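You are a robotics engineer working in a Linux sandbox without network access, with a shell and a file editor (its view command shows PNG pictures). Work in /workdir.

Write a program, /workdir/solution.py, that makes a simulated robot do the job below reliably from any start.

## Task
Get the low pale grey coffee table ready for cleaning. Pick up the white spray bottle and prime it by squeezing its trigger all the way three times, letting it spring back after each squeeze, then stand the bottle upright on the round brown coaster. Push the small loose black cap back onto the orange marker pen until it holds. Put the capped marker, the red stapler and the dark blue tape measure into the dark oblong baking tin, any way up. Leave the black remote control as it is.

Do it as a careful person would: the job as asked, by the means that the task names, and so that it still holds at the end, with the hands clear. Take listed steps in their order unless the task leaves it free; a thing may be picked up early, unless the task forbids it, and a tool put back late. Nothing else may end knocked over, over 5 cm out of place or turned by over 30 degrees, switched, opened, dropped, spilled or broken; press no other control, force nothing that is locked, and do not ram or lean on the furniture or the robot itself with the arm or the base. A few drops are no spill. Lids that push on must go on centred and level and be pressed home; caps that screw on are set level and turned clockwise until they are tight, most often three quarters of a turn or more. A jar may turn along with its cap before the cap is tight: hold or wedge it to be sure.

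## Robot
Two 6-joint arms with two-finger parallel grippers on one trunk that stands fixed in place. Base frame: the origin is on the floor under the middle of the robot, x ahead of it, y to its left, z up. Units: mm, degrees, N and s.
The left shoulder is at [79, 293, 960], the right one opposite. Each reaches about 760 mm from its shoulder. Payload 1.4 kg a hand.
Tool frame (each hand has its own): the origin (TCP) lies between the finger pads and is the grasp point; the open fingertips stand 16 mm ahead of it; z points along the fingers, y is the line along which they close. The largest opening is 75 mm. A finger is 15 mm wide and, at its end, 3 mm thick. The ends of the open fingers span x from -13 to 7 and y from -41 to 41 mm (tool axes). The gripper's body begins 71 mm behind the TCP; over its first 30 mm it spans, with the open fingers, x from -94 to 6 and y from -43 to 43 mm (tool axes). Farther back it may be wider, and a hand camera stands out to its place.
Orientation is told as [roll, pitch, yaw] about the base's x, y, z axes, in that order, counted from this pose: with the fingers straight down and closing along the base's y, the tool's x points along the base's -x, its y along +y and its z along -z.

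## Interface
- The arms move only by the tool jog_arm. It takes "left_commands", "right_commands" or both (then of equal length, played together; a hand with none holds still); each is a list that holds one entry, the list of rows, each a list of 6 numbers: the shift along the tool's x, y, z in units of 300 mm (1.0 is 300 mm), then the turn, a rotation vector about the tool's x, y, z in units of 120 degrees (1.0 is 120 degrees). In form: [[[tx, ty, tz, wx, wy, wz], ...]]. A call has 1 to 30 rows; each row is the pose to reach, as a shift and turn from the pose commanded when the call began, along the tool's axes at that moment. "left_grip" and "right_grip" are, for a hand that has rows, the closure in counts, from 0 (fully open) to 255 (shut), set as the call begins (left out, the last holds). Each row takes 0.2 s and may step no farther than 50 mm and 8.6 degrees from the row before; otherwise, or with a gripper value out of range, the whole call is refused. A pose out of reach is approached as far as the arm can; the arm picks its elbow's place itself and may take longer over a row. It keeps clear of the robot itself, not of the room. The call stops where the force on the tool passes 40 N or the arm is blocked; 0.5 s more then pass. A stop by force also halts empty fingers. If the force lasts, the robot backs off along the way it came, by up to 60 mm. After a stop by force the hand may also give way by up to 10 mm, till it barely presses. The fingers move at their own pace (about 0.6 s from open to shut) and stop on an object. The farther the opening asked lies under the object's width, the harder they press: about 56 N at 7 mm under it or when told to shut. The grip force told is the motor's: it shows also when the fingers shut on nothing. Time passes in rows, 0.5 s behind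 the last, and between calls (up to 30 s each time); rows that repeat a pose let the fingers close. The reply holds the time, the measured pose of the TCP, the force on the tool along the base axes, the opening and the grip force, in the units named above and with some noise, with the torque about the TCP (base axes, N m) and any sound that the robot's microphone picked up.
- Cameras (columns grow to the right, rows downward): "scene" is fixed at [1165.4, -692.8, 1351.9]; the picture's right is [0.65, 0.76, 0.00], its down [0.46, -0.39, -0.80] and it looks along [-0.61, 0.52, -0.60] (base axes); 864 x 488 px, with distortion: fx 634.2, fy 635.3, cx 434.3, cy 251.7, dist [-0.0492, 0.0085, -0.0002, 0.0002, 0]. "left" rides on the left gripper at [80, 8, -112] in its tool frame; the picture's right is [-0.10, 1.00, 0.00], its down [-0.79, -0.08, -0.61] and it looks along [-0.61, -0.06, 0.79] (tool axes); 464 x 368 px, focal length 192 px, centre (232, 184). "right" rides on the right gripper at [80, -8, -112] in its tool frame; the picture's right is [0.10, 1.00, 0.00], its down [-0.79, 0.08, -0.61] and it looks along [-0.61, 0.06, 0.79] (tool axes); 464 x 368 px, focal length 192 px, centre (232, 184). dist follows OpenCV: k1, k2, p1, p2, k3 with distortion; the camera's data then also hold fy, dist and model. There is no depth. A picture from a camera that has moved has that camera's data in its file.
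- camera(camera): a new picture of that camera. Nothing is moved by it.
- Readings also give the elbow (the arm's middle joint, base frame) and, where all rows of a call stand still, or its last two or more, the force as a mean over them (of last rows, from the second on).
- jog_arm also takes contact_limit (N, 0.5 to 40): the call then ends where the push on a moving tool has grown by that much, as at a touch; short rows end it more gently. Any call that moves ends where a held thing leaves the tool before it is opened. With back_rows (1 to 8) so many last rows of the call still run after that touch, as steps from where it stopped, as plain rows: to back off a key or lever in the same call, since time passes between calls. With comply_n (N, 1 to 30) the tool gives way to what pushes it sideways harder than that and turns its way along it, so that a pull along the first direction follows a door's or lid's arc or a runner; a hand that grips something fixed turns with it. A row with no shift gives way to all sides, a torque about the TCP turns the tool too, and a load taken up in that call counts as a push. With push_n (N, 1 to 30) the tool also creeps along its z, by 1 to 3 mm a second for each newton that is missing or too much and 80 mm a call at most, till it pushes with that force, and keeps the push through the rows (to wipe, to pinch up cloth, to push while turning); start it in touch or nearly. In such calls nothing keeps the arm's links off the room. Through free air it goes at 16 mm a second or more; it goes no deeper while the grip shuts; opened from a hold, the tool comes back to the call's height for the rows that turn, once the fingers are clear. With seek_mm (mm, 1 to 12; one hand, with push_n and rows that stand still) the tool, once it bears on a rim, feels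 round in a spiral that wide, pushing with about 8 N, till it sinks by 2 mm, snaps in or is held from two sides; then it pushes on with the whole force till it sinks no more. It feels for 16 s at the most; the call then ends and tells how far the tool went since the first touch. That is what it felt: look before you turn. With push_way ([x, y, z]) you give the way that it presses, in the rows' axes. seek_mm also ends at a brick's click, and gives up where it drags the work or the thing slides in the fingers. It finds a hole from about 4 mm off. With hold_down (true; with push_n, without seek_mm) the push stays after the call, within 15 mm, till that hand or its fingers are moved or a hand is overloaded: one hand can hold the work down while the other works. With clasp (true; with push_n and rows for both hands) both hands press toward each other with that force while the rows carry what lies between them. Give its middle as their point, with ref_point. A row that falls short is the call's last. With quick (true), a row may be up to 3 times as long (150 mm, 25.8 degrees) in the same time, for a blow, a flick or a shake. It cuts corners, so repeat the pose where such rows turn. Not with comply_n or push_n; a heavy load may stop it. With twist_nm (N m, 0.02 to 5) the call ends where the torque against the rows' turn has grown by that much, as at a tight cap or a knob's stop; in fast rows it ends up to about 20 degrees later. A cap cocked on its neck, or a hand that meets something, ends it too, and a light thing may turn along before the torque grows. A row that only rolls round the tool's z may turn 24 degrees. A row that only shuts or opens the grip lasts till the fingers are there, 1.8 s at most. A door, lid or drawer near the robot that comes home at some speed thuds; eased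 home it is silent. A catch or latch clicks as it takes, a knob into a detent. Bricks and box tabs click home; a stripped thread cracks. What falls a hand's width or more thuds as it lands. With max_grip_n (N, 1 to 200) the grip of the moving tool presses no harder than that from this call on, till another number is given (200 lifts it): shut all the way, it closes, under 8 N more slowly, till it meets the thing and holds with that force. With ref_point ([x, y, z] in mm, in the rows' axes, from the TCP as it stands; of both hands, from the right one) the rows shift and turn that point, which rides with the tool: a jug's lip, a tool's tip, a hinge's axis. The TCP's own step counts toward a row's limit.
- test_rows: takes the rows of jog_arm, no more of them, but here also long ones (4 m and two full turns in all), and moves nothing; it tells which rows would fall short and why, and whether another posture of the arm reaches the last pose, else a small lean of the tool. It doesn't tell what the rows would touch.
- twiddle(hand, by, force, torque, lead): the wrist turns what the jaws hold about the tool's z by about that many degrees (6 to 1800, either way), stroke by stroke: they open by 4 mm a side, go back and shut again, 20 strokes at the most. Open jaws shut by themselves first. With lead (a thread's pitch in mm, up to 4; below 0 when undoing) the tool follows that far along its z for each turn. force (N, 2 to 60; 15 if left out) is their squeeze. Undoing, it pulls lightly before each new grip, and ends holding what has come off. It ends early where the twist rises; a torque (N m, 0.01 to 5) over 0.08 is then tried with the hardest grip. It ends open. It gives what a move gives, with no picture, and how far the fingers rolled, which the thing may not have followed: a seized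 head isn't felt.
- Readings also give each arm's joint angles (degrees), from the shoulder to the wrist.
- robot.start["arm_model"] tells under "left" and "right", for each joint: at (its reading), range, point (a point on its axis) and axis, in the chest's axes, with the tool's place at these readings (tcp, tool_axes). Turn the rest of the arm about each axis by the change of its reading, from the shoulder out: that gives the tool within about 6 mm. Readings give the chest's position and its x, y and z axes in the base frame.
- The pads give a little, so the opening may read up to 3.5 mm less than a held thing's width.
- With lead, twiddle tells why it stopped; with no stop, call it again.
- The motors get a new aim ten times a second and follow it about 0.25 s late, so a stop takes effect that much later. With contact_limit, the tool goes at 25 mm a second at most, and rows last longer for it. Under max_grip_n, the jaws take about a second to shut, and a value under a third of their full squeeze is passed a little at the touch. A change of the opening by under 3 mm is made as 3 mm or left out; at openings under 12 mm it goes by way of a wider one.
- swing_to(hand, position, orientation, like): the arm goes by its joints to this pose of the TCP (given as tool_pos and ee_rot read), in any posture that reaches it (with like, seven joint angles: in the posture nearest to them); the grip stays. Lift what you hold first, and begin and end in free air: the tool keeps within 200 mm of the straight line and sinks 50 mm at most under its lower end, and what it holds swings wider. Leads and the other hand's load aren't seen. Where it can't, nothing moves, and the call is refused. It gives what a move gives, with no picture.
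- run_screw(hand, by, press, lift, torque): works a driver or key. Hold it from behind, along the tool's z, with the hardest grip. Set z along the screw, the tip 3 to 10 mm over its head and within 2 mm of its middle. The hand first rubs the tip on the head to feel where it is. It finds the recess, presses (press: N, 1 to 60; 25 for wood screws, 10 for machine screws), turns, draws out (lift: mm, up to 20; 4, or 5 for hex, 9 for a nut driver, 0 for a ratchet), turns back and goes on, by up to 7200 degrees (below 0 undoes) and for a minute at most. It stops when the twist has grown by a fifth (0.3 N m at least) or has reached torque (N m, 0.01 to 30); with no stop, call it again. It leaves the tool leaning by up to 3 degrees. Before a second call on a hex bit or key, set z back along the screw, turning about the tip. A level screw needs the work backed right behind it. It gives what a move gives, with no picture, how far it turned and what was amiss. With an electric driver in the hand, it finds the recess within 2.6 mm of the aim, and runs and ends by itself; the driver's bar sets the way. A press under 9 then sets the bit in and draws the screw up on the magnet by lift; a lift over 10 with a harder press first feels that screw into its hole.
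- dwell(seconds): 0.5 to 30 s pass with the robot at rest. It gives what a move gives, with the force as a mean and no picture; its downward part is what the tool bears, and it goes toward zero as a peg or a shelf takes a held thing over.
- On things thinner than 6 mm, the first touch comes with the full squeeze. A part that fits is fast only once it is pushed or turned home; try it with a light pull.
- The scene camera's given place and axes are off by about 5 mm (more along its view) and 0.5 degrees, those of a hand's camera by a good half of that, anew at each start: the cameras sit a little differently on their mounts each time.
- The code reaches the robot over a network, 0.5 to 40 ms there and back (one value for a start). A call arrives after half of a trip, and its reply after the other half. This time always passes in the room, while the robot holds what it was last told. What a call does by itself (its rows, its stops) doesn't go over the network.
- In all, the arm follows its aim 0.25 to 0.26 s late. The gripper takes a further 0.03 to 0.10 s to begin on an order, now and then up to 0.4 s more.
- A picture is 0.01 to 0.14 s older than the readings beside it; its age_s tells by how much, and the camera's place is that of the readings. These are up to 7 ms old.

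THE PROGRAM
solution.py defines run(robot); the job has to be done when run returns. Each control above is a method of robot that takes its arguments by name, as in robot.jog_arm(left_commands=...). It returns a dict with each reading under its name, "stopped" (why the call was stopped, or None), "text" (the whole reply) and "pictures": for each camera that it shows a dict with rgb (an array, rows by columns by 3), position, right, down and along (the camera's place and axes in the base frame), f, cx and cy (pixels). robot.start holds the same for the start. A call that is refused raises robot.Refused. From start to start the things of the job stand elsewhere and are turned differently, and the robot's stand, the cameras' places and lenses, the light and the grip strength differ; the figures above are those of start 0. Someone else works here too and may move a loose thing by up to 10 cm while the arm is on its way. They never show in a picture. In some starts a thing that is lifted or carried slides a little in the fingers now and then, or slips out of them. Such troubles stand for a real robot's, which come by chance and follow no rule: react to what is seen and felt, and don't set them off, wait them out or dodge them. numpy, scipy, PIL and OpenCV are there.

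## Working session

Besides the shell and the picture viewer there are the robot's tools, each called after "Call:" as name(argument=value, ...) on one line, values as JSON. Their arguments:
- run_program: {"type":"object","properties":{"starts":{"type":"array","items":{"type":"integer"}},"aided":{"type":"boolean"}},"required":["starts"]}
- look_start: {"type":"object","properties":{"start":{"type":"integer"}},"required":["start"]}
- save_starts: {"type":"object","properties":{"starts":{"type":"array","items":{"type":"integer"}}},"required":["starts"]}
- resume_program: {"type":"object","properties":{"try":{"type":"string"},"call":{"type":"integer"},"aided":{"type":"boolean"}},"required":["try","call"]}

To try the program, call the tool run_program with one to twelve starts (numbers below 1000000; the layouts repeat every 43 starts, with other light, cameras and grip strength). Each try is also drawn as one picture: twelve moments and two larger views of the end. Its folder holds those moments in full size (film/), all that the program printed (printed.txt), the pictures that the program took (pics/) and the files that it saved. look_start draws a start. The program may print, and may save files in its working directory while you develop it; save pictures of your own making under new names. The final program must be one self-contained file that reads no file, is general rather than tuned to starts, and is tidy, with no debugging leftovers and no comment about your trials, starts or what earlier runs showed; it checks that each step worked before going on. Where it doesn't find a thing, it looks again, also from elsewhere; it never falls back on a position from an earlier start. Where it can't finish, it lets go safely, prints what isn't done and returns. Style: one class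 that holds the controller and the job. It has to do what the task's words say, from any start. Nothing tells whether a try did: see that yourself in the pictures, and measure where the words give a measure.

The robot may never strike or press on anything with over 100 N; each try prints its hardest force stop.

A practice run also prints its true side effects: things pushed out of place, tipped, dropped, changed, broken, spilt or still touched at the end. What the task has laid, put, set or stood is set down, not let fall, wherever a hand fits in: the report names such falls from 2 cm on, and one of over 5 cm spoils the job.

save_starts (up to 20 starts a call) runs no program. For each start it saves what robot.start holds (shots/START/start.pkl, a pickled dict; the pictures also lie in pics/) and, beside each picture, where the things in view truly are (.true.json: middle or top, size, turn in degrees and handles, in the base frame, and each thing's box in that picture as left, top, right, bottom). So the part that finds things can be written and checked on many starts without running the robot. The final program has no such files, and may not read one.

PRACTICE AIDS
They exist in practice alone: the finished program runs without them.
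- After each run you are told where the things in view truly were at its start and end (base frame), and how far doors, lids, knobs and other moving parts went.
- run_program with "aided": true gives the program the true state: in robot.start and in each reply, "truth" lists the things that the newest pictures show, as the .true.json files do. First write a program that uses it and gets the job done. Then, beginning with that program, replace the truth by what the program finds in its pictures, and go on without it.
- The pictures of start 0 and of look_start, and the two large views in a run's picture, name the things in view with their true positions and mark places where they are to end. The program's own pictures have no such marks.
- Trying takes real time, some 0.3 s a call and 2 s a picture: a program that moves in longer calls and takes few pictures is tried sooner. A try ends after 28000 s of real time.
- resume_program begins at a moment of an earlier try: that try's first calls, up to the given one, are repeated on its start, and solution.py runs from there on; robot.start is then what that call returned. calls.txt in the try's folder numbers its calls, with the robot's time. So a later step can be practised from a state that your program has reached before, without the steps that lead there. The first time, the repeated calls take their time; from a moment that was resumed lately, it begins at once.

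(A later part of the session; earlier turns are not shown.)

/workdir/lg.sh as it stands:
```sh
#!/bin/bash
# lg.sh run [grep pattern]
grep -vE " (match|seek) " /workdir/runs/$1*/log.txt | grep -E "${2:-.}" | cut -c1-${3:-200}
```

View /workdir/runs/059_start907/film.png

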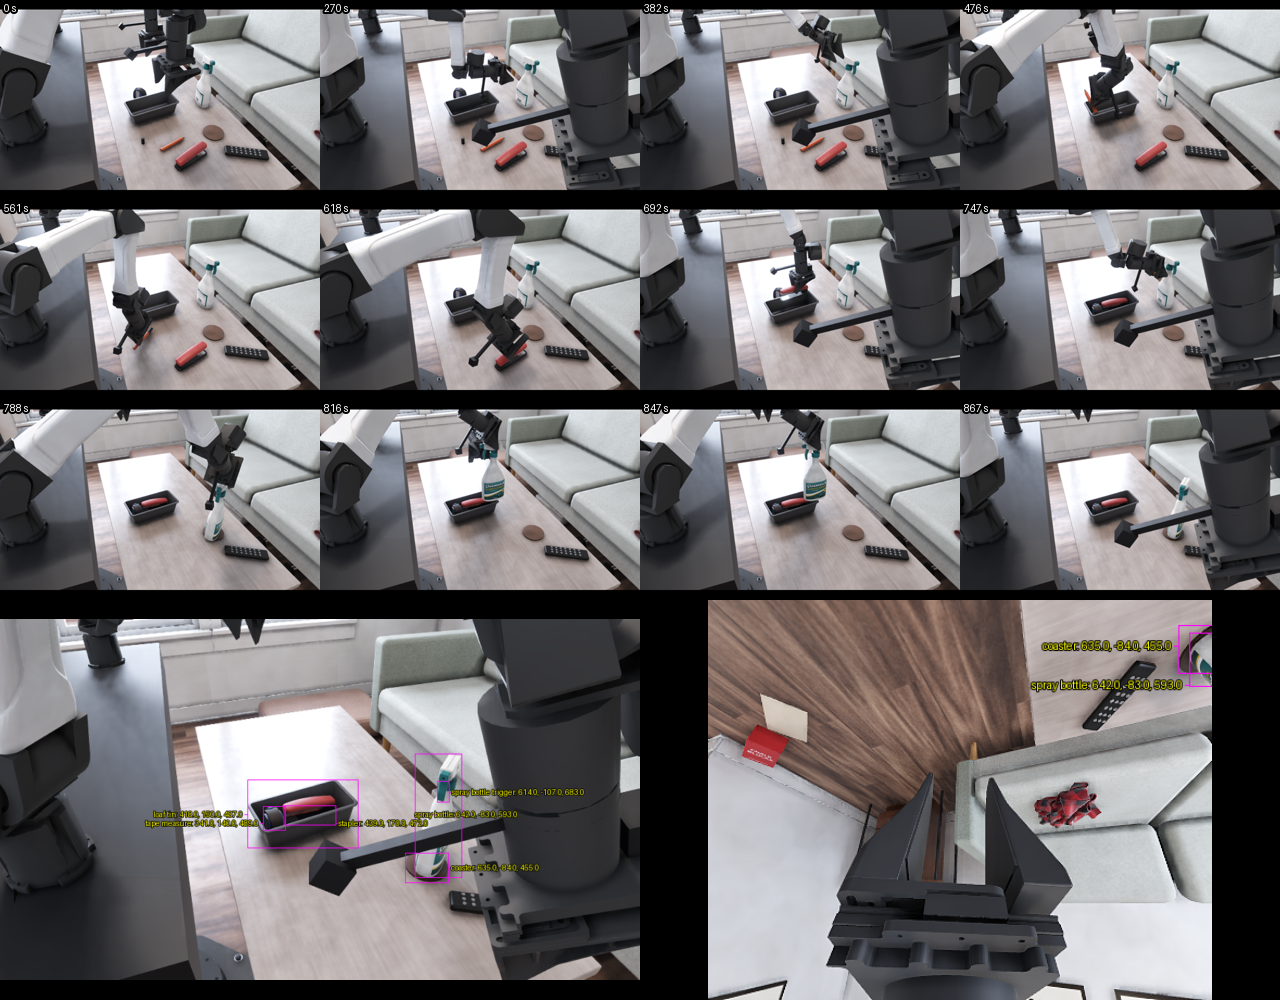

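```bash
cd /workdir && cat src/g_handling* src/cc_grips*
```

```text
    # Planning. A purpose is a function that tells what it costs to do a step with
    # a hand and a grip, after checking so many ways of doing it against the
    # obstacles (with 0, by reach alone). What can't be done costs infinitely much.

    def rest(self, name):
        """The way a thing rests on the table, or did when it was taken."""
        if name not in self.things:
            return 0
        holder = self.things[name].holder
        return self.arms[holder].rest if holder else way_of_resting(name, self.pose(name))

    def reach(self, hand, poses):
        """What it costs an arm to work at each of some poses, and to draw back or rise from it."""
        poses = np.reshape(poses, (-1, 4, 4))
        postures = [self.readings_for(hand, near)
                    for near in (poses, poses @ shift(z=-STAND_OFF), shift(z=25) @ poses)]
        strains = sum(strain(hand, joints) for joints in postures)
        return 0.7 * strains + self.distrust(hand, *postures)

    def distrust(self, hand, *postures):
        """A cost for work that takes an arm near postures in which it had a mishap."""
        ways = [np.nan_to_num(np.min([travel(near, joints) for near in postures], axis=0))
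                for joints in self.arms[hand].mishaps]
        return sum(2 * np.exp(-(way / 130) ** 2) + 4 * np.exp(-(way / 40) ** 2) for way in ways)

    def crowding(self, hand, pose, opening, obstacles, load=(), rise=0):
        """What it costs to work at a pose as near to the obstacles as it is. The hand
        also has to draw back from there, and to rise by some way with its load."""
        stops = [(pose, load), *((pose @ shift(z=-STAND_OFF * share), ()) for share in (1, 0.5)),
                 *((shift(z=height) @ pose, load) for height in range(rise, 10, -40))]
        room = np.inf
        for near, carried in stops:
            joints = self.solve(hand, near, 2)
            if joints is None:
                return np.inf
            room = min(room, self.room(hand, joints, opening, obstacles, carried, 16),
                       gap(arm_shape(link_poses(hand, joints), opening)[1:], TRUNK, 24) - 8)
            if room <= 0:
                return np.inf
        tin = placed(self.pose("tin"), SHAPES["tin"]) if "tin" in self.things else []
        camera_in_tin = gap(placed(pose, ARM[6][3:]), tin, 5) < 5
        return 4 * ramp(room, 16, 0) ** 2 + 6 * camera_in_tin

    def taker(self, name, rest, purpose, *without):
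        """A function that finds the best way (cost, hand, grip) to take a thing at a pose."""
        obstacles, known = self.obstacles(name, *SIDE, *without), {}

        def serves(hand, grip, most):
            key = hand, grip.pose.tobytes(), most
            if key not in known:
                known[key] = purpose(hand, grip, most)
            return known[key]

        def best(pose, most=400):
            def judge(hand, grip):
                straight = np.allclose(grip.pose, grip.entry)
                swept = [] if straight else self.solids(name, inverse(grip.pose))
                cost = self.crowding(hand, pose @ grip.entry, grip.opening, obstacles, swept)
                if cost == np.inf:
                    return cost
                return cost + serves(hand, grip, 20) - serves(hand, grip, 0)

            options = [(cost + grip.cost + serves(hand, grip, 0), hand, grip)
                       for hand, arm in self.arms.items() if arm.held in (None, name)
                       for cost, grip in zip(self.reach(hand, pose @ entries), grips(name, rest))
                       if cost < np.inf and (grip.firm or purpose is any_grip)]
            return cheapest(options, judge, most)

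        entries = np.reshape([grip.entry for grip in grips(name, rest)], (-1, 4, 4))
        return best

    def lays(self, hand, grip, name, costs, poses, most, base=None):
        """The cheapest of some poses to lay a thing at: the cost and the pose."""
        costs = costs + self.reach(hand, poses @ grip.pose)
        obstacles = most and self.obstacles(name, *SIDE, base if base == "coaster" else name)
        load = most and self.solids(name, inverse(grip.pose))
        return cheapest(zip(costs, poses), lambda pose: self.crowding(
            hand, pose @ grip.pose, grip.width + RELEASE, obstacles, load, DESCENTS[base][0]),
            most, most // 5 + 1)[:2]

    def best_take(self, name, purpose, *without):
        """The best way (cost, hand, grip) to take a thing where it is, with some others gone."""
        return self.taker(name, self.rest(name), purpose, *without)(self.pose(name))

    def spots(self, name, rest, kept_free=()):
        """Poses on the table where a thing has room."""
        others = self.obstacles(name, *SIDE) + list(kept_free)
        if "tin" in self.things:
            others += placed(self.pose("tin"), SHAPES["tin"])
        grid = box(np.arange(200, 720, 25), np.arange(-480, 481, 25), (0,))
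        grid = grid[self.outlying(grid[:, :2]) < 10]
        yaws = [0] if (name, rest) == ("cap", 0) else range(0, 360, 20)
        poses = [shift(*place) @ turn(Z, yaw) @ RESTS[name][rest] for place in grid for yaw in yaws]
        poses = [poses[i] for i in self.random.permutation(len(poses))[:3000]]
        free = [pose for pose in poses if gap(self.solids(name, pose), others, 25) >= 25]
        return np.reshape(free, (-1, 4, 4))

    def relayer(self, name, purpose):
        """A function that finds the cost and the pose of laying a thing on the
        table so that a hand can then take it for a purpose."""
        here, rest = self.pose(name), self.rest(name)
        taker, spots = self.taker(name, rest, purpose), self.spots(name, rest)
        costs = np.array([taker(pose, 0)[0] + apart(pose, here)[0] / 200 for pose in spots])
        costs, spots = costs[costs < np.inf], spots[costs < np.inf]
        retake = functools.cache(lambda i: taker(spots[i], 20)[0])

        def best(hand, grip, most):
            def judge(i, pose):
                return retake(i) + self.lays(hand, grip, name, 0, pose[None], 1)[0]

            options = zip(costs + self.reach(hand, spots @ grip.pose), itertools.count(), spots)
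            cost, _, pose = cheapest(options, judge, 5 * most, most // 5 + 1)
            return cost, pose

        return best

    # Taking and laying down.

    def hold(self, hand):
        """The grip that a hand has on its load."""
        arm = self.arms[hand]
        return Grip(inverse(self.things[arm.held].pose), None, arm.width, 0, 0, True)

    def are_near(self, name, other):
        return apart(self.pose(name), self.pose(other))[0] < 250

    def confirm(self, camera, name):
        """Looks at a thing; raises unless it and its neighbours are about where they were."""
        before = {other: self.pose(other) for other, thing in self.things.items() if not thing.lost}
        seen = self.look(camera)
        if any(self.things[other].lost or self.are_near(name, other)
               for other in {name, *before} - seen):
            self.look("scene", seen)
        for other, pose in {name: self.pose(name), **before}.items():
            distance, angle = apart(pose, self.pose(other))
            near = self.are_near(name, other)
            missing = f"the {other} was not where it had been"
            matters = other == name or (near and self.troubles.count(missing) < 2)
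            if self.things[other].lost and matters:
                if other == name and missing in self.troubles:
                    self.lose(name)
                raise RuntimeError(missing)
            if (distance > 25 and near) or (other == name and angle > 15):
                self.wait(2.5)
                self.look(camera)
                raise RuntimeError(f"the {other} has been moved")

    def check_way(self, hand, pose, opening, *without):
        """Raises if something has got in the way of a tool at a pose."""
        joints = self.solve(hand, pose, 3)
        if joints is None or self.room(hand, joints, opening, self.obstacles(hand, *without),
                                       self.load(hand), 16) < -2.5:
            raise RuntimeError("the hand has no room")

    def check_load(self, hand):
        """Looks how a thing now sits in a hand; it may have slid or pivoted a long way."""
        name = self.arms[hand].held
        self.loosen(name)
        views = [self.picture(camera) for camera in ("scene", hand)]
        if not any([name in self.study(view) for view in views]):
            sights = [self.sight(view, name) for view in views]
            pads = fingers(self.opening(hand) - 8)
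            guesses = [held for slide in (0, 10, 20) for held in
                       shift(z=slide) @ turn(Y, range(-90, 91, 9)) @ self.things[name].pose
                       if not slide or gap(self.solids(name, held), pads, 1) < 0]
            votes = [support(name, self.tool(hand) @ held, in_hand(held), sights)
                     for held in guesses]
            held = guesses[np.argmax(votes)]
            LOG('pivot', name, round(max(votes),2), apart(held, self.things[name].pose))  #DEV
            if max(votes) > 0.15:
                self.register(name, held, in_hand(held), hand)
                for view in views:
                    self.study(view)
        for view in views: SHOW(self, view)  #DEV

    def grasp(self, name, hand, grip):
        """Closes a hand on a thing, after looking at it twice on the way in."""
        arm = self.arms[hand]
        self.make_way(OTHER[hand], self.solve(hand, self.pose(name) @ grip.entry))
        self.set_grip(hand, grip.opening)
        self.move(hand, self.pose(name) @ grip.entry @ shift(z=-STAND_OFF))
        self.loosen(name)
        for back, pace, within in ((38, 12, 3), (18, 8, 1.8)):
            self.confirm(hand, name)
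            self.check_way(hand, self.pose(name) @ grip.entry, grip.opening, name)
            self.glide(hand, self.pose(name) @ grip.entry @ shift(z=-back), pace, within)
        # Fingers that close too high flick a low thing away, so they rather touch the table.
        tool = self.pose(name) @ grip.entry
        dip = 3 * ramp(lowest(hand_shape(tool, grip.opening)) - TABLE, 7, 3)
        self.line(hand, shift(z=-dip) @ tool, 5)
        held = inverse(self.tool(hand)) @ self.pose(name) @ grip.entry @ inverse(grip.pose)
        LOG('take', name, hand, 'off', to_twist(held @ grip.pose), 'grip', to_twist(grip.pose).round())  #DEV
        if apart(held, inverse(grip.pose))[0] > 7:
            raise self.mishap(hand, f"the fingers didn't get round the {name}")
        self.things[name].handled = True
        self.set_grip(hand, 0)
        LOG('width', self.opening(hand), grip.width, self.reply[hand+'_grip_force'])  #DEV
        if abs(self.opening(hand) + 1 - grip.width) > 5:
            self.set_grip(hand, grip.opening)
            self.lose(name)
            raise self.mishap(hand, f"the fingers missed the {name}")
        held = shift(y=-(held @ grip.pose)[1, 3]) @ held
        arm.held, arm.width = name, self.opening(hand)
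        arm.rest = way_of_resting(name, self.pose(name))
        self.register(name, held, in_hand(held), hand)

    def take(self, name, hand, grip):
        """Lifts a thing a little. One that slides far in the fingers is set down again."""
        self.grasp(name, hand, grip)
        self.glide(hand, shift(z=25) @ self.tool(hand), 8, 10)
        if name not in self.look(hand) and name != "cap":
            before = self.hold(hand).pose
            self.check_load(hand)
            if apart(before, self.hold(hand).pose)[0] > 12:
                self.sink(hand)
                raise RuntimeError(f"the {name} slid in the fingers")

    def lay(self, hand, target, base=None):
        """Sets a held thing down at a pose, given in the axes of a base if there is one."""
        arm, name = self.arms[hand], self.arms[hand].held

        def above(height):
            frame = self.pose(base) if base else np.eye(4)
            return shift(z=height) @ frame @ target @ inverse(self.things[name].pose)

        self.make_way(OTHER[hand], self.solve(hand, above(0)))
        self.move(hand, above(DESCENTS[base][0]))
        before = above(0)
        self.check_load(hand)
        if base and self.things[base].lost:
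            self.look("scene")
        # A base that is found in its place time after time merely doesn't show from here.
        moved = f"the {base or name} has moved"
        missing = base and self.things[base].lost and self.troubles.count(moved) < 4
        if missing or apart(before, above(0))[0] > 25:
            raise RuntimeError(moved)
        self.check_way(hand, above(0), arm.width + RELEASE, base if base == "coaster" else name)
        self.glide(hand, above(DESCENTS[base][1]), 10, 3)
        self.line(hand, above(-4), 4)
        LOG('lay', name, hand, 'off', to_twist(inverse(above(0)) @ self.tool(hand)))  #DEV
        if self.tool(hand)[2, 3] > above(18)[2, 3]:
            raise self.mishap(hand, f"the {name} met something on its way down")
        self.release(hand)

    def sink(self, hand):
        """Lowers a held thing straight to the table, and lets go."""
        height = lowest(self.solids(self.arms[hand].held)) - TABLE
        self.line(hand, shift(z=-height - 3) @ self.tool(hand), 5)
        self.release(hand)

    def release(self, hand):
        self.relax(hand)
        self.let_go(hand, 6)
        self.set_grip(hand, self.arms[hand].width + RELEASE)
        self.glide(hand, self.tool(hand) @ shift(z=-STAND_OFF), 12)

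    def put_aside(self, hand, kept_free=()):
        """Lays a held thing on a free place of the table, well within reach."""
        arm = self.arms[hand]
        spots = self.spots(arm.held, arm.rest, kept_free)
        costs = np.linalg.norm(spots[:, :2, 3] - MIDDLE, axis=1) / 80
        cost, pose = self.lays(hand, self.hold(hand), arm.held, costs, spots, 100)
        if cost == np.inf:
            raise RuntimeError(f"no free place for the {arm.held}")
        self.lay(hand, pose)

    def clear_beside(self, name):
        """Moves aside one of the job's loose things that keeps the hands from another.

        If none does, a cap may still be raked in.
        """
        for other in ("pen", "cap", "marker", "stapler", "tape"):
            if other != name and other in self.things and not self.things[other].holder:
                cost, hand, grip = self.best_take(name, any_grip, other)
                cost, *choice = self.best_take(other, any_grip) if cost < np.inf else (cost,)
                if cost < np.inf:
                    joints = self.readings_for(hand, self.pose(name) @ grip.entry)
                    kept_free = arm_shape(self.links(hand, joints), 75)
                    self.take(other, *choice)
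                    return self.put_aside(choice[0], kept_free)
        if name != "cap":
            raise RuntimeError(f"no way to get hold of the {name}")
        return self.rake_cap()

    def relay(self, name, purpose):
        """Shifts a thing on the table: to where it can be taken for a purpose, or else nearer."""
        relayer, hand = self.relayer(name, purpose), self.things[name].holder
        if not hand:
            cost, hand, grip = self.best_take(name, lambda *way: relayer(*way)[0])
            if cost == np.inf:
                cost, hand, grip = self.best_take(name, any_grip)
            if cost == np.inf:
                busy = any(arm.held for arm in self.arms.values())
                return self.empty_hands() if busy else self.clear_beside(name)
            self.take(name, hand, grip)
        cost, pose = relayer(hand, self.hold(hand), 60)
        LOG('relay', name, round(cost,2))  #DEV
        if cost < np.inf:
            self.lay(hand, pose)
        else:
            self.put_aside(hand)
        self.look(hand)

    def ready(self, name, purpose):
        """Sees to it that a hand can take a thing for a purpose; returns the hand and the grip."""
        for shifts_left in (3, 2, 1, 0):
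            if not self.things[name].holder:
                cost, *choice = self.best_take(name, purpose)
                LOG('ready', name, round(cost,2))  #DEV
                if cost < np.inf:
                    return choice
            if shifts_left:
                self.relay(name, purpose)
        raise RuntimeError(f"no good way to hold the {name}")

    def empty_hands(self):
        """Lays whatever the hands hold on the table."""
        for hand, arm in self.arms.items():
            if arm.held:
                self.put_aside(hand)

    def sink_loads(self):
        """The last resort to get the hands empty."""
        for hand, arm in self.arms.items():
            if arm.held:
                self.sink(hand)

    def serves(self, name, purpose):
        """Whether a thing is held in a way that serves a purpose well enough."""
        holder = self.things[name].holder
        return holder and purpose(holder, self.hold(holder), 60) < 8

    def fetch(self, name, purpose):
        """Gets a thing into a hand in a way that serves a purpose; returns the hand."""
        if not self.serves(name, purpose):
            self.take(name, *self.ready(name, purpose))
        return self.things[name].holder

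# A grip has a tool's pose in a thing's axes, as it holds and as it comes in. If
# it comes in askew, the closing fingers turn the thing. One that isn't firm only
# serves to bring a thing nearer. For each way that a thing rests, PADS tells
# where the pads go (x, y, height), the hand's headings, the width and a cost.

Grip = namedtuple("Grip", "pose entry width opening cost firm")
ALONG, ROUND = (0, 180), range(0, 360, 15)
PADS = {
    ("bottle", 0): [((x, 0, 254 - x / 7), ALONG, 25, abs(x) / 30) for x in (-14, 0, 14)]
    + [((2, 0, z), ROUND, 29.5, 1.5) for z in (187, 194)],
    ("stapler", 0): [((x, 0, 44 - x / 7), ALONG, 35.5, abs(x) / 40) for x in (-25, 0, 25)],
    ("tape", 0): [((x, 0, z), ALONG, 31, abs(x) / 25 + (z - 44) / 15)
                  for x, z in ((0, 44), (-14, 44), (14, 44), (0, 55))],
    ("pen", 0): [((x, 0, 7), ALONG, 13.6, abs(x) / 100) for x in (-46, -35, -22, -10, 20)],
    ("marker", 0): [((x, 0, 7), ALONG, 13.6, abs(x) / 100) for x in (-40, -20, 0, 20)],
    ("cap", 0): [((0, 0, 25), ROUND, 14, 0), ((0, 0, 29), ROUND, 14, 1.5)],
    ("cap", 1): [((0, 0, 7), ALONG, 14, 0)],
}
# A stapler on its side is taken at the hinge, where the fingers can't work it.
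for _rest, _side in ((1, -1), (2, 1)):
    PADS["bottle", _rest] = [((2, 190 * _side, 29), (90, 270), 29.5, 0)]
    PADS["stapler", _rest] = [((59, 23 * _side, 20), ALONG, 47.5, 0)]
    PADS["tape", _rest] = [((0, 33.6 * _side, height), ALONG, 66.5, 0) for height in (20, 28)]
    PADS["tape", _rest] += [((-1.2, 33.6 * _side, 24), (90, 270), 69.5, 5)]
YAWS = turn(Z, range(0, 360, 10))
TILTS = (-30, -20, -10, 0, 10, 20, 30, 39, 46, 52, 57, 62, 68, 76, 85)
# The ways to come in: how far askew, how far leaning to a side, the spare
# opening, and how far the fingers stay short. The crooked ones are for long reaches.
ENTRIES = [(0, 0, 28, 0), (0, 0, 18, 0), (0, 0, 11, 0), (0, 0, 24, 9)]
CROOKED = {"bottle": [(18, 0, 36, 0)],
           "stapler": [(15, 0, 33, 0), (30, 0, 40, 0), (42, 0, 40, 6), (0, 26, 40, 6),
                       (0, 38, 40, 6), (14, 32, 40, 6), (28, 26, 40, 6)],
           "tape": [(15, 0, 33, 0), (30, 0, 44, 6), (0, 26, 40, 6), (0, 38, 40, 6)],
           "pen": [(20, 0, 38, 0), (40, 0, 50, 0), (58, 0, 61, 0)],
           "marker": [(20, 0, 38, 0)],
           "cap": [(0, 0, 24, 12.5)]}


def lowest(shape):
    return min(part.points[:, 2].min() for part in shape)


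def hand_shape(pose, opening):
    return placed(pose, ARM[6] + fingers(opening))


@functools.cache
def grips(name, rest):
    """The grips on a thing that rests in a given way."""
    resting, found = RESTS[name][rest], []
    thing = placed(resting, SHAPES[name])
    entries = ENTRIES + sorted({
        entry for askew, lean, spare, short in CROOKED[name] if rest == 0
        for entry in itertools.product((askew, -askew), (lean, -lean), [spare], [short])})
    for (x, y, height), yaws, width, cost in PADS[name, rest]:
        for yaw, tilt, (askew, lean, spare, short) in itertools.product(yaws, TILTS, entries):
            if short and height < 20:
                continue
            pose = aimed((x, y, TABLE + height + abs(lean) / 13), yaw, tilt)
            pose = spun(pose, lean, turn(Z, yaw)[:3, 0]) @ shift(z=-short)
            pose[2, 3] += max(0, TABLE + 1.5 - lowest(placed(pose, FINGER)))
            entry, opening = spun(pose, askew), min(width + spare, 75)
            hands = [hand_shape(entry @ shift(z=-back), opening) for back in (0, 25)]
            hands.append(hand_shape(pose, width + 8 + abs(lean) / 2))
            if (lowest(hands[0][:4]) > TABLE + 6 and lowest(hands[0]) > TABLE + 1
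                    and all(gap(hand, thing, 2) > 1.5 for hand in hands)):
                awkward = ((tilt / 60) ** 2 + max(0, 28 - spare) / 14
                           + (abs(askew) + abs(lean)) / 10 + short / 4)
                found.append(Grip(inverse(resting) @ pose, inverse(resting) @ entry, width, opening,
                                  cost + awkward, not lean and abs(askew) < 25 and short < 10))
    return found


# The hand that works the trigger comes from either side, with its camera up.

PINCHES = [aimed((-13, 0, 208), yaw, tilt, 180) @ shift(z=-4)
           for yaw in (90, -90) for tilt in (75, 88)]
SQUEEZED = 51  # the opening with the trigger home, at the most
PINCH_FORCE = 35  # N

# As a rake the pen slants down with either end, and passes over the origin.

RAKES = [turn(Y, pitch + dip) @ shift(z=-touch) @ turn(Z, spin)
         for pitch, touch in ((90, 24), (270, -42))
         for dip in (4, 10, 16, 22) for spin in range(0, 360, 15)]
RAKES = [shift(z=3 - lowest(placed(pose, SHAPES["pen"]))) @ pose for pose in RAKES]
RAKE_GAP = 14  # between pen and cap as a stroke begins

# Where the things go in the tin (x, y, yaw), so that all three have room.

SLOTS = {"marker": (-24, -24, 0), "stapler": (-24, 13, 0), "tape": (78, 0, 90)}


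@functools.cache
def berths(name, rest, corner):
    """The costs and poses of a thing in the tin's axes: in its slot, for one mirror
    image of the slots, or with none, anywhere in it, and the deeper the better."""
    x, y, yaw = SLOTS[name]
    if corner:
        places = [(abs(nudge) / 20, x * corner[0], (y + nudge) * corner[1], 2)
                  for nudge in (0, 7, -7)]
        yaws, tilts = (yaw, yaw + 180), itertools.product((0, 10, -10, 20, -20), (0, 7, -7))
    else:
        places = [(abs(abs(place[0]) - abs(x)) / 30 + place[2] / 8, *place)
                  for place in box(range(-84, 85, 12), (-20, -10, 0, 10, 20), (2, 17, 28, 39))]
        angles = (20, -20, 45, -45, 65, -65, 90, -90) if name == "tape" and rest else (20, -20)
        yaws = 0, 90, 180, 270
        tilts = [(0, 0), *((lean, 0) for lean in angles), *((0, dip) for dip in angles)]
    found = []
    for yaw, (lean, dip) in itertools.product(yaws, tilts):
        pose = turn(Z, yaw) @ turn(X, lean) @ turn(Y, dip) @ RESTS[name][rest]
        points = np.vstack([part.points for part in placed(pose, SHAPES[name])])
        low, high = points.min(axis=0), points.max(axis=0)
        pose = shift(*-(low + high)[:2] / 2, -low[2]) @ pose
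        askew = abs(lean) / 15 + abs(dip) / 7 if corner else abs(lean + dip) / 60
        found += [(cost + askew, shift(*place) @ pose)
                  for cost, *place in places if place[2] + (high - low)[2] / 2 < 62]
    found = [(cost, pose) for cost, pose in found
             if gap(placed(pose, SHAPES[name]), TIN_WALLS, 1) > 0]
    return (np.array([cost for cost, _ in found]),
            np.reshape([pose for _, pose in found], (-1, 4, 4)))
```

```bash
cd /workdir && ./lg.sh 059_start907 "width|take bottle|ready|relay|SHOW|show" 180 | head -70; ls runs/059_start907/ov | head -50 | tr '\n' ' '; cat ovs.py; cat src/h_bottle*
```

```text
  34.8 ready bottle inf
  78.6 take bottle left off [-0.07  0.16 -0.17  2.31 -0.17 -0.76] grip [ 73.  73. -67.   2.   0. 187.]
  80.1 width 0.0 29.5 39.8
  81.5 TROUBLE the fingers missed the bottle [('prime_bottle', 2031), ('fetch', 1926), ('ready', 1903), ('relay', 1885), ('take', 1799), ('grasp', 1791)]
  83.6 ready bottle inf
 106.0 take bottle left off [-0.83  0.5   0.19  0.81  5.62  0.85] grip [ 61.  80. -56.   2.   0. 194.]
 107.1 width 0.0 29.5 37.9
 108.2 TROUBLE the fingers missed the bottle [('prime_bottle', 2031), ('fetch', 1926), ('ready', 1903), ('relay', 1885), ('take', 1799), ('grasp', 1791)]
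 110.9 ready bottle 9.2
 128.0 ready bottle inf
 148.6 take bottle left off [0.17 0.27 0.01 1.62 0.13 0.27] grip [ 79.  79. -62.   2.   9. 189.]
 149.9 width 0.0 29.5 36.0
 151.2 TROUBLE the fingers missed the bottle [('prime_bottle', 2031), ('fetch', 1926), ('ready', 1903), ('relay', 1885), ('take', 1799), ('grasp', 1791)]
 153.4 ready bottle inf
 169.7 take bottle left off [-0.44  0.21  0.39  1.73  4.9   0.61] grip [ 61.  80. -56.   2.   0. 187.]
 170.8 width 0.0 29.5 36.9
 171.9 TROUBLE the fingers missed the bottle [('prime_bottle', 2031), ('fetch', 1926), ('ready', 1903), ('relay', 1885), ('take', 1799), ('grasp', 1791)]
 174.6 ready bottle 7.73
 194.3 ready bottle inf
 213.9 take bottle left off [-0.1   0.06 -0.03  0.25 -0.4   0.38] grip [ 73.  73. -67.   2.   0. 187.]
 215.3 width 0.0 29.5 36.0
 216.6 TROUBLE the fingers missed the bottle [('prime_bottle', 2031), ('fetch', 1926), ('ready', 1903), ('relay', 1885), ('take', 1799), ('grasp', 1791)]
 218.7 ready bottle inf
 233.6 take bottle left off [-0.    0.2  -0.01 -0.45 -0.62  0.31] grip [ 79.  79. -62.   2.   9. 189.]
 234.9 width 0.0 29.5 37.9
 236.2 TROUBLE the fingers missed the bottle [('prime_bottle', 2031), ('fetch', 1926), ('ready', 1903), ('relay', 1885), ('take', 1799), ('grasp', 1791)]
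 238.3 ready bottle inf
 256.9 take bottle left off [-1.02  0.91  0.76  4.53  7.27  1.62] grip [ 61.  80. -56.   2.   0. 187.]
 256.9 TROUBLE the fingers didn't get round the bottle [('prime_bottle', 2031), ('fetch', 1926), ('ready', 1903), ('relay', 1885), ('take', 1799), ('grasp', 1784)]
 259.6 ready bottle inf
 275.8 take bottle left off [ 0.05 -0.1   0.04 -1.87  0.67  1.03] grip [ 73.  73. -67.   2.   9. 195.]
 277.1 width 0.0 29.5 37.4
 278.8 TROUBLE the fingers missed the bottle [('prime_bottle', 2031), ('fetch', 1926), ('ready', 1903), ('relay', 1885), ('take', 1799), ('grasp', 1791)]
 282.9 ready bottle 4.97
 296.6 ready bottle 7.04
 299.0 ready bottle 18.66
 309.2 take bottle left off [-0.03 -0.09 -0.07 -0.84 -0.46  0.12] grip [ 84.  65. -77.   4.   9. 188.]
 310.6 width 0.0 29.5 36.3
 314.0 ready bottle 23.7
 322.9 take bottle left off [ 0.1   0.13 -0.13 -0.07 -1.28 -0.42] grip [ 79.  79. -62.   2.   9. 189.]
 324.2 width 0.0 29.5 38.0
 327.6 ready bottle 25.94
 337.5 take bottle left off [-0.8   0.11  0.01  0.25  6.39  1.05] grip [ 61.  80. -56.   2.   0. 194.]
 338.8 width 0.0 29.5 28.8
 342.9 ready bottle 28.11
 352.7 take bottle left off [ 0.13 -0.44 -0.22 -1.19 -0.89  0.31] grip [ 79.  79. -62.   2.   9. 189.]
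 354.0 width 0.0 29.5 40.2
 357.4 ready bottle 27.09
 366.2 take bottle left off [-0.67 -0.13 -0.19 -0.84  3.24  2.84] grip [ 61.  80. -56.   2.   0. 194.]
 367.6 width 0.0 29.5 32.9
 371.4 ready bottle 10.01
 388.6 take bottle left off [ 0.35  0.31 -0.91  5.67 -3.22  1.17] grip [-142.    0.  111.   14.    0.  252.]
 391.2 ready bottle 15.6
 393.4 ready bottle 29.37
 404.4 take bottle left off [-0.3  -0.17 -0.03  1.02  0.55 -0.15] grip [ 84.  65. -77.   4.   9. 188.]
 405.7 width 0.0 29.5 38.5
 407.0 ready cap 0.0
 407.0 ready pen 1.88
 407.0 ready cap 0.43
 407.0 ready pen 1.88
 425.2 ready cap 0.0
 425.2 ready pen 1.96
 425.2 ready cap 0.46
 425.2 ready pen 1.96
 435.6 width 12.6 13.6 51.6
 437.7 ready cap 0.46
 459.4 width 13.0 14 51.9
 489.0 TROUBLE the pen doesn't show in front of the cap [('cap_pen', 2393), ('line_up', 2303)]
 541.0 relay marker 4.26
 568.4 ready marker 1.97
001.jpg 001.pkl 002.jpg 002.pkl 003.jpg 003.pkl 004.jpg 004.pkl 005.jpg 005.pkl 006.jpg 006.pkl 007.jpg 007.pkl 008.jpg 008.pkl 009.jpg 009.pkl 010.jpg 010.pkl 011.jpg 011.pkl 012.jpg 012.pkl 013.jpg 013.pkl 014.jpg 014.pkl 015.jpg 015.pkl 016.jpg 016.pkl 017.jpg 017.pkl 018.jpg 018.pkl 019.jpg 019.pkl 020.jpg 020.pkl 021.jpg 021.pkl 022.jpg 022.pkl 023.jpg 023.pkl 024.jpg 024.pkl 025.jpg 025.pkl import sys,glob,cv2,numpy as np
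# usage: ovs.py run ids... [-k scale] [-c cols]
a=sys.argv[1:];k=0.6;c=3
if '-k' in a: i=a.index('-k');k=float(a[i+1]);del a[i:i+2]
if '-c' in a: i=a.index('-c');c=int(a[i+1]);del a[i:i+2]
d=glob.glob(f'runs/{a[0]}*')[0] if not a[0].startswith('/') else a[0]
ids=[]
for s in a[1:]:
    if '-' in s: x,y=s.split('-');ids+=range(int(x),int(y)+1)
    else: ids.append(int(s))
ims=[cv2.imread(f'{d}/ov/{i:03d}.jpg') for i in ids];ims=[i for i in ims if i is not None]
W,H=int(928*k),int(600*k);c=min(c,len(ims));S=np.zeros((H*((len(ims)+c-1)//c),W*c,3),np.uint8)
for n,im in enumerate(ims):
    im=cv2.resize(im,None,fx=k,fy=k,interpolation=cv2.INTER_AREA)[:H,:W];S[n//c*H:n//c*H+im.shape[0],n%c*W:n%c*W+im.shape[1]]=im
cv2.imwrite('v/o.jpg',S,[1,88])
    # The bottle: one hand holds its head, the other pinches trigger and collar.

    def on_coaster(self, hand, grip, most):
        """The cost and the pose of standing the bottle on the coaster."""
        poses = self.pose("coaster") @ shift(z=6) @ YAWS
        return self.lays(hand, grip, "bottle", 0, poses, most, "coaster")

    def raising(self, hand, grip, most):
        """The cost and the arm's path of raising the fallen bottle by its neck. The foot
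        slides on the table, which bears most of the weight, and may swing round."""
        pose, obstacles = self.pose("bottle"), most and self.obstacles("bottle", "coaster", *SIDE)
        ahead, lifts = unit(pose[:3, 2] * [1, 1, 0]), np.linspace(0, 90, 19)
        foot, load = shift(*pose[:2, 3], TABLE), self.solids("bottle", inverse(grip.pose))
        options = []
        for drag, swing in itertools.product((60, 120, 180), range(-180, 181, 20)):
            poses = foot @ turn(Z, swing * ramp(lifts, 25, 90)) @ turn(np.cross(ahead, Z), lifts)
            poses[:, :3, 3] += np.outer(lifts / 90, drag * ahead)
            poses[:, 2, 3] += 12 * ramp(lifts, 70, 90)
            path = self.readings_for(hand, poses @ inverse(foot) @ pose @ grip.pose)
            options.append((3 * strain(hand, path).mean() + abs(swing) / 90 + drag / 200, path))

        def judge(path):
            room = min(self.room(hand, path[i], grip.width, obstacles, load if i > 8 else (), 16)
                       for i in range(3, 19, 3))
            return 0 if room > 3 else np.inf

        return cheapest(options, judge, most, 1)[:2]

    def right_bottle(self):
        """Finds the bottle and the coaster, and raises the bottle if it has fallen over."""
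        self.locate("bottle", "coaster")
        if self.things["bottle"].holder or not way_of_resting("bottle", self.pose("bottle")):
            return
        cost, hand, grip = self.best_take("bottle", lambda *way: self.raising(*way)[0])
        LOG('raise', round(cost,2))  #DEV
        if cost == np.inf:
            self.clear_beside("bottle")
            raise RuntimeError("the fallen bottle is hard to get at")
        self.park(OTHER[hand])
        self.grasp("bottle", hand, grip)
        cost, path = self.raising(hand, self.hold(hand), 40)
        if cost == np.inf or self.drive(hand, path, 8):
            self.release(hand)
            raise self.mishap(hand, "the bottle can't be raised")
        self.arms[hand].rest = 0
        self.check_load(hand)

    def squeezer(self):
        """A function that finds, for a hand and its grip, the best way to work the trigger:
        the cost, the bottle's pose, and the other hand's pose in the bottle's axes."""
        obstacles, here = self.obstacles("bottle", *SIDE), self.pose("bottle")[:3, 3]
        places = box(range(330, 640, 30), range(-210, 211, 30), TABLE + np.array([30, 60, 105]))
        places = [place for place in places
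                  if gap([solid(None, ring(0, 56) + place, ring(270, 56) + place)], obstacles) > 25]
        poses = np.concatenate([shift(*place) @ YAWS for place in places] * len(PINCHES))
        pinches = np.repeat(PINCHES, len(poses) // len(PINCHES), axis=0)
        costs = np.linalg.norm((poses[:, :3, 3] - here) * [1, 1, 3], axis=1) / 300
        costs += self.outlying(poses[:, :2, 3]) / 40
        costs = {hand: costs + self.reach(OTHER[hand], poses @ pinches) for hand in SIDE}

        def best(hand, grip, most):
            def judge(pose, pinch):
                other, joints = OTHER[hand], self.readings_for(hand, pose @ grip.pose)
                leeway = min(self.leeway({hand: joints, other: self.readings_for(other, near)})
                             for near in (pose @ pinch, pose @ pinch @ shift(z=-STAND_OFF)))
                if leeway < 8:
                    return np.inf
                holder = arm_shape(self.links(hand, joints), grip.width)
                pincher = arm_shape(self.links(other, self.readings_for(other, pose @ pinch)), 75)
                elbow_room = min(gap(holder[:2], pincher), gap(pincher[:2], holder))
                return (2 * ramp(leeway, 28, 8) + 2 * ramp(elbow_room, 55, 15)
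                        + self.crowding(hand, pose @ grip.pose, grip.width, obstacles)
                        + self.crowding(other, pose @ pinch, 75, obstacles + holder))

            some = np.flatnonzero(costs[hand] < np.inf)
            sums = costs[hand][some] + self.reach(hand, poses[some] @ grip.pose)
            options = [(sums[i], poses[some[i]], pinches[some[i]])
                       for i in np.argsort(sums)[:1 + 8 * most]]
            return cheapest(options, judge, 8 * most, most // 5 + 1)

        return best

    def squeeze(self, hand, pinch, force):
        """Pinches the trigger once and lets it spring back; returns whether it went all the way."""
        self.loosen("bottle")
        self.confirm(hand, "bottle")
        self.glide(hand, self.pose("bottle") @ pinch, 8, 2)
        self.heard = ""
        self.set_grip(hand, 0, force)
        self.wait(0.8)
        home = "click" in self.heard or SQUEEZED - 7 < self.opening(hand) < SQUEEZED
        LOG('squeezed', self.opening(hand), home)  #DEV
        self.squeezes += home
        self.set_grip(hand, 75)
        self.wait(0.8)
        return home

    def prime_bottle(self):
        if self.squeezes >= 3:
            return
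        self.right_bottle()
        squeezer = self.squeezer()
        hand = self.fetch("bottle", lambda hand, grip, most: np.inf if grip.pose[2, 3] < 235 else (
            squeezer(hand, grip, most)[0] / 2 + min(self.on_coaster(hand, grip, most)[0], 5)))
        other, (cost, pose, pinch) = OTHER[hand], self.squeezer()(hand, self.hold(hand), 80)
        LOG('squeeze plan', round(cost,2), pose is not None and pose[:3,3])  #DEV
        if cost == np.inf:
            raise RuntimeError("no place to work the trigger")
        self.park(other)
        self.set_grip(other, 75)
        self.move(hand, pose @ self.hold(hand).pose)
        self.check_load(hand)
        self.glide(hand, pose @ self.hold(hand).pose, 10, 5)
        self.move(other, self.pose("bottle") @ pinch @ shift(z=-STAND_OFF))
        self.confirm(other, "bottle")
        self.glide(other, self.pose("bottle") @ pinch @ shift(z=-35), 8, 2)
        while self.squeezes < 3:
            if not (self.squeeze(other, pinch, PINCH_FORCE) or self.squeeze(other, pinch, 200)):
                raise self.mishap(other, "the trigger doesn't go all the way")
        self.glide(other, self.tool(other) @ shift(z=-STAND_OFF), 12)

    def bottle_stands(self, within):
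        """Whether the bottle stands free, upright and so near to the middle of the coaster."""
        pose = inverse(self.pose("coaster")) @ self.pose("bottle")
        upright = not self.things["bottle"].holder and pose[2, 2] > 0.99
        return upright and np.linalg.norm(pose[:2, 3]) < within

    def stand_bottle(self, within=CENTRED):
        astray = "the bottle isn't on the middle of the coaster"
        if self.troubles.count(astray) > 2:
            within = ON_COASTER
        self.right_bottle()
        if not self.bottle_stands(within):
            hand = self.fetch("bottle", lambda *way: self.on_coaster(*way)[0])
            self.park(OTHER[hand])
            self.check_load(hand)
            cost, pose = self.on_coaster(hand, self.hold(hand), 60)
            if cost == np.inf:
                raise RuntimeError("the coaster is out of reach")
            self.lay(hand, inverse(self.pose("coaster")) @ pose, "coaster")
            self.confirm(hand, "bottle")
        if not self.bottle_stands(within):
            raise RuntimeError(astray)
```

```bash
cd /workdir && grep -nE " (match|seek) .*bottle|TROUBLE|take|SHOW|ov|pic" runs/059_start907/log.txt | cut -c1-170 | sed -n 1,110p
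```

```text
3:  11.3 seek scene bottle 0.98 (array([707., 156., 452.]), 84)
4:  11.3 match scene bottle (0.97, 1.0, 0.1)
13:  13.3 match left bottle None
15:  13.3 match left bottle None
23:  15.2 match left bottle (0.09, 0.79, 0.0)
27:  15.2 match left bottle (0.11, 0.65, 0.3)
32:  17.0 match left bottle (0.8, 1.0, 3.1)
41:  19.4 match left bottle (0.72, 1.0, 2.1)
50:  25.1 match right bottle None
56:  26.9 match right bottle (0.8, 0.39, 0.1)
64:  28.7 match right bottle None
67:  28.7 match right bottle None
72:  31.1 match right bottle None
75:  31.1 match right bottle None
80:  11.3 match scene bottle (0.97, 1.0, 0.3)
88:  13.3 match left bottle None
91:  13.3 match left bottle None
96:  15.2 match left bottle (0.07, 0.63, 0.4)
100:  15.2 match left bottle (0.12, 0.6, 0.2)
105:  17.0 match left bottle (0.78, 1.0, 3.9)
114:  19.4 match left bottle (0.75, 1.0, 2.7)
123:  25.1 match right bottle (0.85, 0.81, 5.6)
130:  26.9 match right bottle (0.8, 0.39, 0.1)
137:  28.7 match right bottle None
140:  28.7 match right bottle None
145:  31.1 match right bottle None
148:  31.1 match right bottle None
161:  11.3 match scene bottle (0.97, 1.0, 1.0)
175:  13.3 match left bottle None
181:  13.3 match left bottle None
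189:  15.2 match left bottle (0.12, 0.6, 0.4)
196:  15.2 match left bottle (0.08, 0.6, 0.5)
204:  17.0 match left bottle (0.81, 1.0, 3.7)
218:  19.4 match left bottle (0.86, 1.0, 3.8)
233:  25.1 match right bottle (0.84, 0.81, 5.0)
246:  26.9 match right bottle (0.8, 0.38, 0.2)
259:  28.7 match right bottle None
265:  28.7 match right bottle None
272:  31.1 match right bottle None
278:  31.1 match right bottle None
288:  69.8 match left bottle (0.38, 0.62, 0.7)
294:  69.8 seek left bottle 0.43 (array([678., 158., 452.]), 90)
298:  69.8 match scene bottle (0.97, 1.0, 0.1)
312:  71.8 match left bottle (0.38, 0.38, 0.0)
321:  71.8 match scene bottle (1.0, 1.0, 0.0)
336:  78.6 take bottle left off [-0.07  0.16 -0.17  2.31 -0.17 -0.76] grip [ 73.  73. -67.   2.   0. 187.]
338:  81.5 TROUBLE the fingers missed the bottle [('prime_bottle', 2031), ('fetch', 1926), ('ready', 1903), ('relay', 1885), ('take', 1799), ('grasp', 1791)]
350:  83.6 seek scene bottle 1.0 (array([702., 151., 452.]), 86)
351:  83.6 match scene bottle (1.0, 1.0, 0.1)
356:  96.4 match left bottle (0.22, 0.57, 0.4)
365:  96.4 match scene bottle (1.0, 1.0, 0.1)
379:  98.4 match left bottle (0.27, 0.52, 0.2)
388:  98.4 match scene bottle (1.0, 0.51, 0.1)
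403: 106.0 take bottle left off [-0.83  0.5   0.19  0.81  5.62  0.85] grip [ 61.  80. -56.   2.   0. 194.]
405: 108.2 TROUBLE the fingers missed the bottle [('prime_bottle', 2031), ('fetch', 1926), ('ready', 1903), ('relay', 1885), ('take', 1799), ('grasp', 1791)]
417: 110.9 seek scene bottle 0.96 (array([707., 151., 452.]), 92)
418: 110.9 match scene bottle (0.92, 1.0, 0.2)
423: 120.1 match left bottle (0.29, 0.38, 2.7)
431: 120.1 match left bottle (0.33, 0.38, 3.8)
439: 120.1 match scene bottle (0.94, 1.0, 0.1)
455: 124.7 match left bottle (0.04, 0.45, 0.0)
464: 124.7 match scene bottle (0.02, 1.0, 0.0)
471: 124.7 match scene bottle (0.02, 1.0, 0.0)
475: 124.7 seek scene bottle 0.88 (array([710., 138., 452.]), 88)
476: 124.7 match scene bottle (0.82, 1.0, 0.1)
478: 124.7 TROUBLE the hand has no room [('prime_bottle', 2031), ('fetch', 1926), ('take', 1799), ('grasp', 1775), ('check_way', 1743)]
481: 128.0 match scene bottle (0.03, 0.97, 0.0)
488: 128.0 match scene bottle (0.03, 0.97, 0.0)
492: 128.0 seek scene bottle 0.96 (array([706., 151., 452.]), 91)
493: 128.0 match scene bottle (0.95, 1.0, 0.1)
498: 141.7 match left bottle (0.2, 0.64, 0.3)
504: 141.7 seek left bottle 0.39 (array([652., 160., 452.]), 90)
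508: 141.7 match scene bottle (0.93, 1.0, 0.0)
523: 145.2 match left bottle (0.13, 0.38, 0.0)
532: 145.2 match scene bottle (0.91, 0.79, 0.1)
544: 148.6 take bottle left off [0.17 0.27 0.01 1.62 0.13 0.27] grip [ 79.  79. -62.   2.   9. 189.]
546: 151.2 TROUBLE the fingers missed the bottle [('prime_bottle', 2031), ('fetch', 1926), ('ready', 1903), ('relay', 1885), ('take', 1799), ('grasp', 1791)]
558: 153.4 seek scene bottle 0.96 (array([704., 152., 452.]), 91)
559: 153.4 match scene bottle (0.94, 1.0, 0.1)
564: 163.2 match left bottle (0.15, 0.56, 0.1)
573: 163.2 match scene bottle (0.96, 1.0, 0.0)
587: 165.1 match left bottle (0.12, 0.45, 0.2)
596: 165.1 match scene bottle (0.96, 0.88, 0.0)
609: 169.7 take bottle left off [-0.44  0.21  0.39  1.73  4.9   0.61] grip [ 61.  80. -56.   2.   0. 187.]
611: 171.9 TROUBLE the fingers missed the bottle [('prime_bottle', 2031), ('fetch', 1926), ('ready', 1903), ('relay', 1885), ('take', 1799), ('grasp', 1791)]
623: 174.6 seek scene bottle 0.97 (array([702., 148., 452.]), 96)
624: 174.6 match scene bottle (0.98, 1.0, 0.1)
629: 185.7 match left bottle (0.3, 0.34, 1.8)
637: 185.7 match left bottle (0.43, 0.38, 1.2)
645: 185.7 match scene bottle (0.98, 1.0, 0.0)
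662: 191.0 match left bottle (0.0, 0.38, 0.0)
671: 191.0 match scene bottle (0.04, 1.0, 0.0)
678: 191.0 match scene bottle (0.04, 1.0, 0.0)
682: 191.0 seek scene bottle 0.92 (array([711., 140., 452.]), 89)
683: 191.0 match scene bottle (0.9, 1.0, 0.1)
685: 191.0 TROUBLE the hand has no room [('prime_bottle', 2031), ('fetch', 1926), ('take', 1799), ('grasp', 1775), ('check_way', 1743)]
688: 194.3 match scene bottle (0.05, 1.0, 0.1)
695: 194.3 match scene bottle (0.05, 1.0, 0.1)
699: 194.3 seek scene bottle 0.96 (array([705., 150., 452.]), 91)
700: 194.3 match scene bottle (0.93, 1.0, 0.1)
705: 208.5 match left bottle (0.37, 0.61, 0.5)
711: 208.5 seek left bottle 0.4 (array([680., 154., 452.]), 97)
715: 208.5 match scene bottle (0.92, 1.0, 0.0)
729: 210.5 match left bottle (0.4, 0.38, 0.1)
738: 210.5 match scene bottle (0.92, 1.0, 0.0)
750: 213.9 take bottle left off [-0.1   0.06 -0.03  0.25 -0.4   0.38] grip [ 73.  73. -67.   2.   0. 187.]
752: 216.6 TROUBLE the fingers missed the bottle [('prime_bottle', 2031), ('fetch', 1926), ('ready', 1903), ('relay', 1885), ('take', 1799), ('grasp', 1791)]
764: 218.7 seek scene bottle 0.97 (array([712., 153., 452.]), 90)
765: 218.7 match scene bottle (0.92, 1.0, 0.2)
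770: 228.1 match left bottle (0.09, 0.6, 0.3)
```

```bash
cd /workdir && python ovs.py 059_start907 1-15 -k 0.45 -c 4; cat devtools.py | head -60; cat shots/907/pics/*scene.true.json 2>/dev/null | head -5
```

```text
NAMES={'bottle':'spray bottle','coaster':'coaster','pen':'marker pen','cap':'marker cap','tin':'loaf tin','stapler':'stapler','tape':'tape measure','remote':'remote control'}
def truth(s):
    T={}
    for c in ['left','right','scene']:
        for t in json.load(open(f'/workdir/shots/{s}/pics/000_{c}.true.json'))['things']: T[t['name']]=t
    return T
def true_pose(n,t):
    c=t['centre']
    if n=='pen': return shift(*c)@turn(Z,t['yaw'])@turn(X,90)
    if n=='cap': return shift(*c[:2],467.5)
    return shift(c[0],c[1],452)@turn(Z,t['yaw'])
def true_poses(s):
    T=truth(s);return {n:true_pose(n,T[m]) for n,m in NAMES.items() if m in T}
def draw(im,view,shape,seen,k=1,col=(0,255,0),off=(0,0)):
    for p in shape:
        c=carry(seen,p.points)
        if c[:,2].min()>5:
            h=cv2.convexHull(((project(view,c)-off+.5)*k-.5).astype(np.float32));cv2.polylines(im,[np.rint(np.clip(h,-9999,9999)*16).astype(np.int32)],True,col,1,cv2.LINE_AA,4)
def perr(n,A,B):
    d=np.linalg.norm(A[:2,3]-B[:2,3]);k=2 if n=='pen' else 0;a=wrap(heading(A[:2,k])-heading(B[:2,k]))
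    if n in('tin','remote'): a=(a+90)%180-90
    if n in('cap','coaster'): a=0
    return d,a
def overlay(j,view,text='',names=None,k=2):
    k=k if view.camera in SIDE else max(1,k//2);rgb=view.raw['rgb'] if view.camera in SIDE else view.rgb.astype(np.uint8)
    im=cv2.resize(rgb[:300 if view.camera in SIDE else 999,:,::-1].copy(),None,fx=k,fy=k,interpolation=cv2.INTER_CUBIC);back=inverse(j.eye(view.camera))
    for n in j.things if names is None else names: draw(im,view,[p for p in SHAPES[n] if p.colour or n!='bottle' or names is None],back@j.pose(n),k)
    for h in SIDE: draw(im,view,placed(j.tool(h),fingers(j.opening(h)))[::3],back,k,(0,200,255))
    cv2.putText(im,text,(5,im.shape[0]-8),0,.7,(0,255,255),2);return im
```

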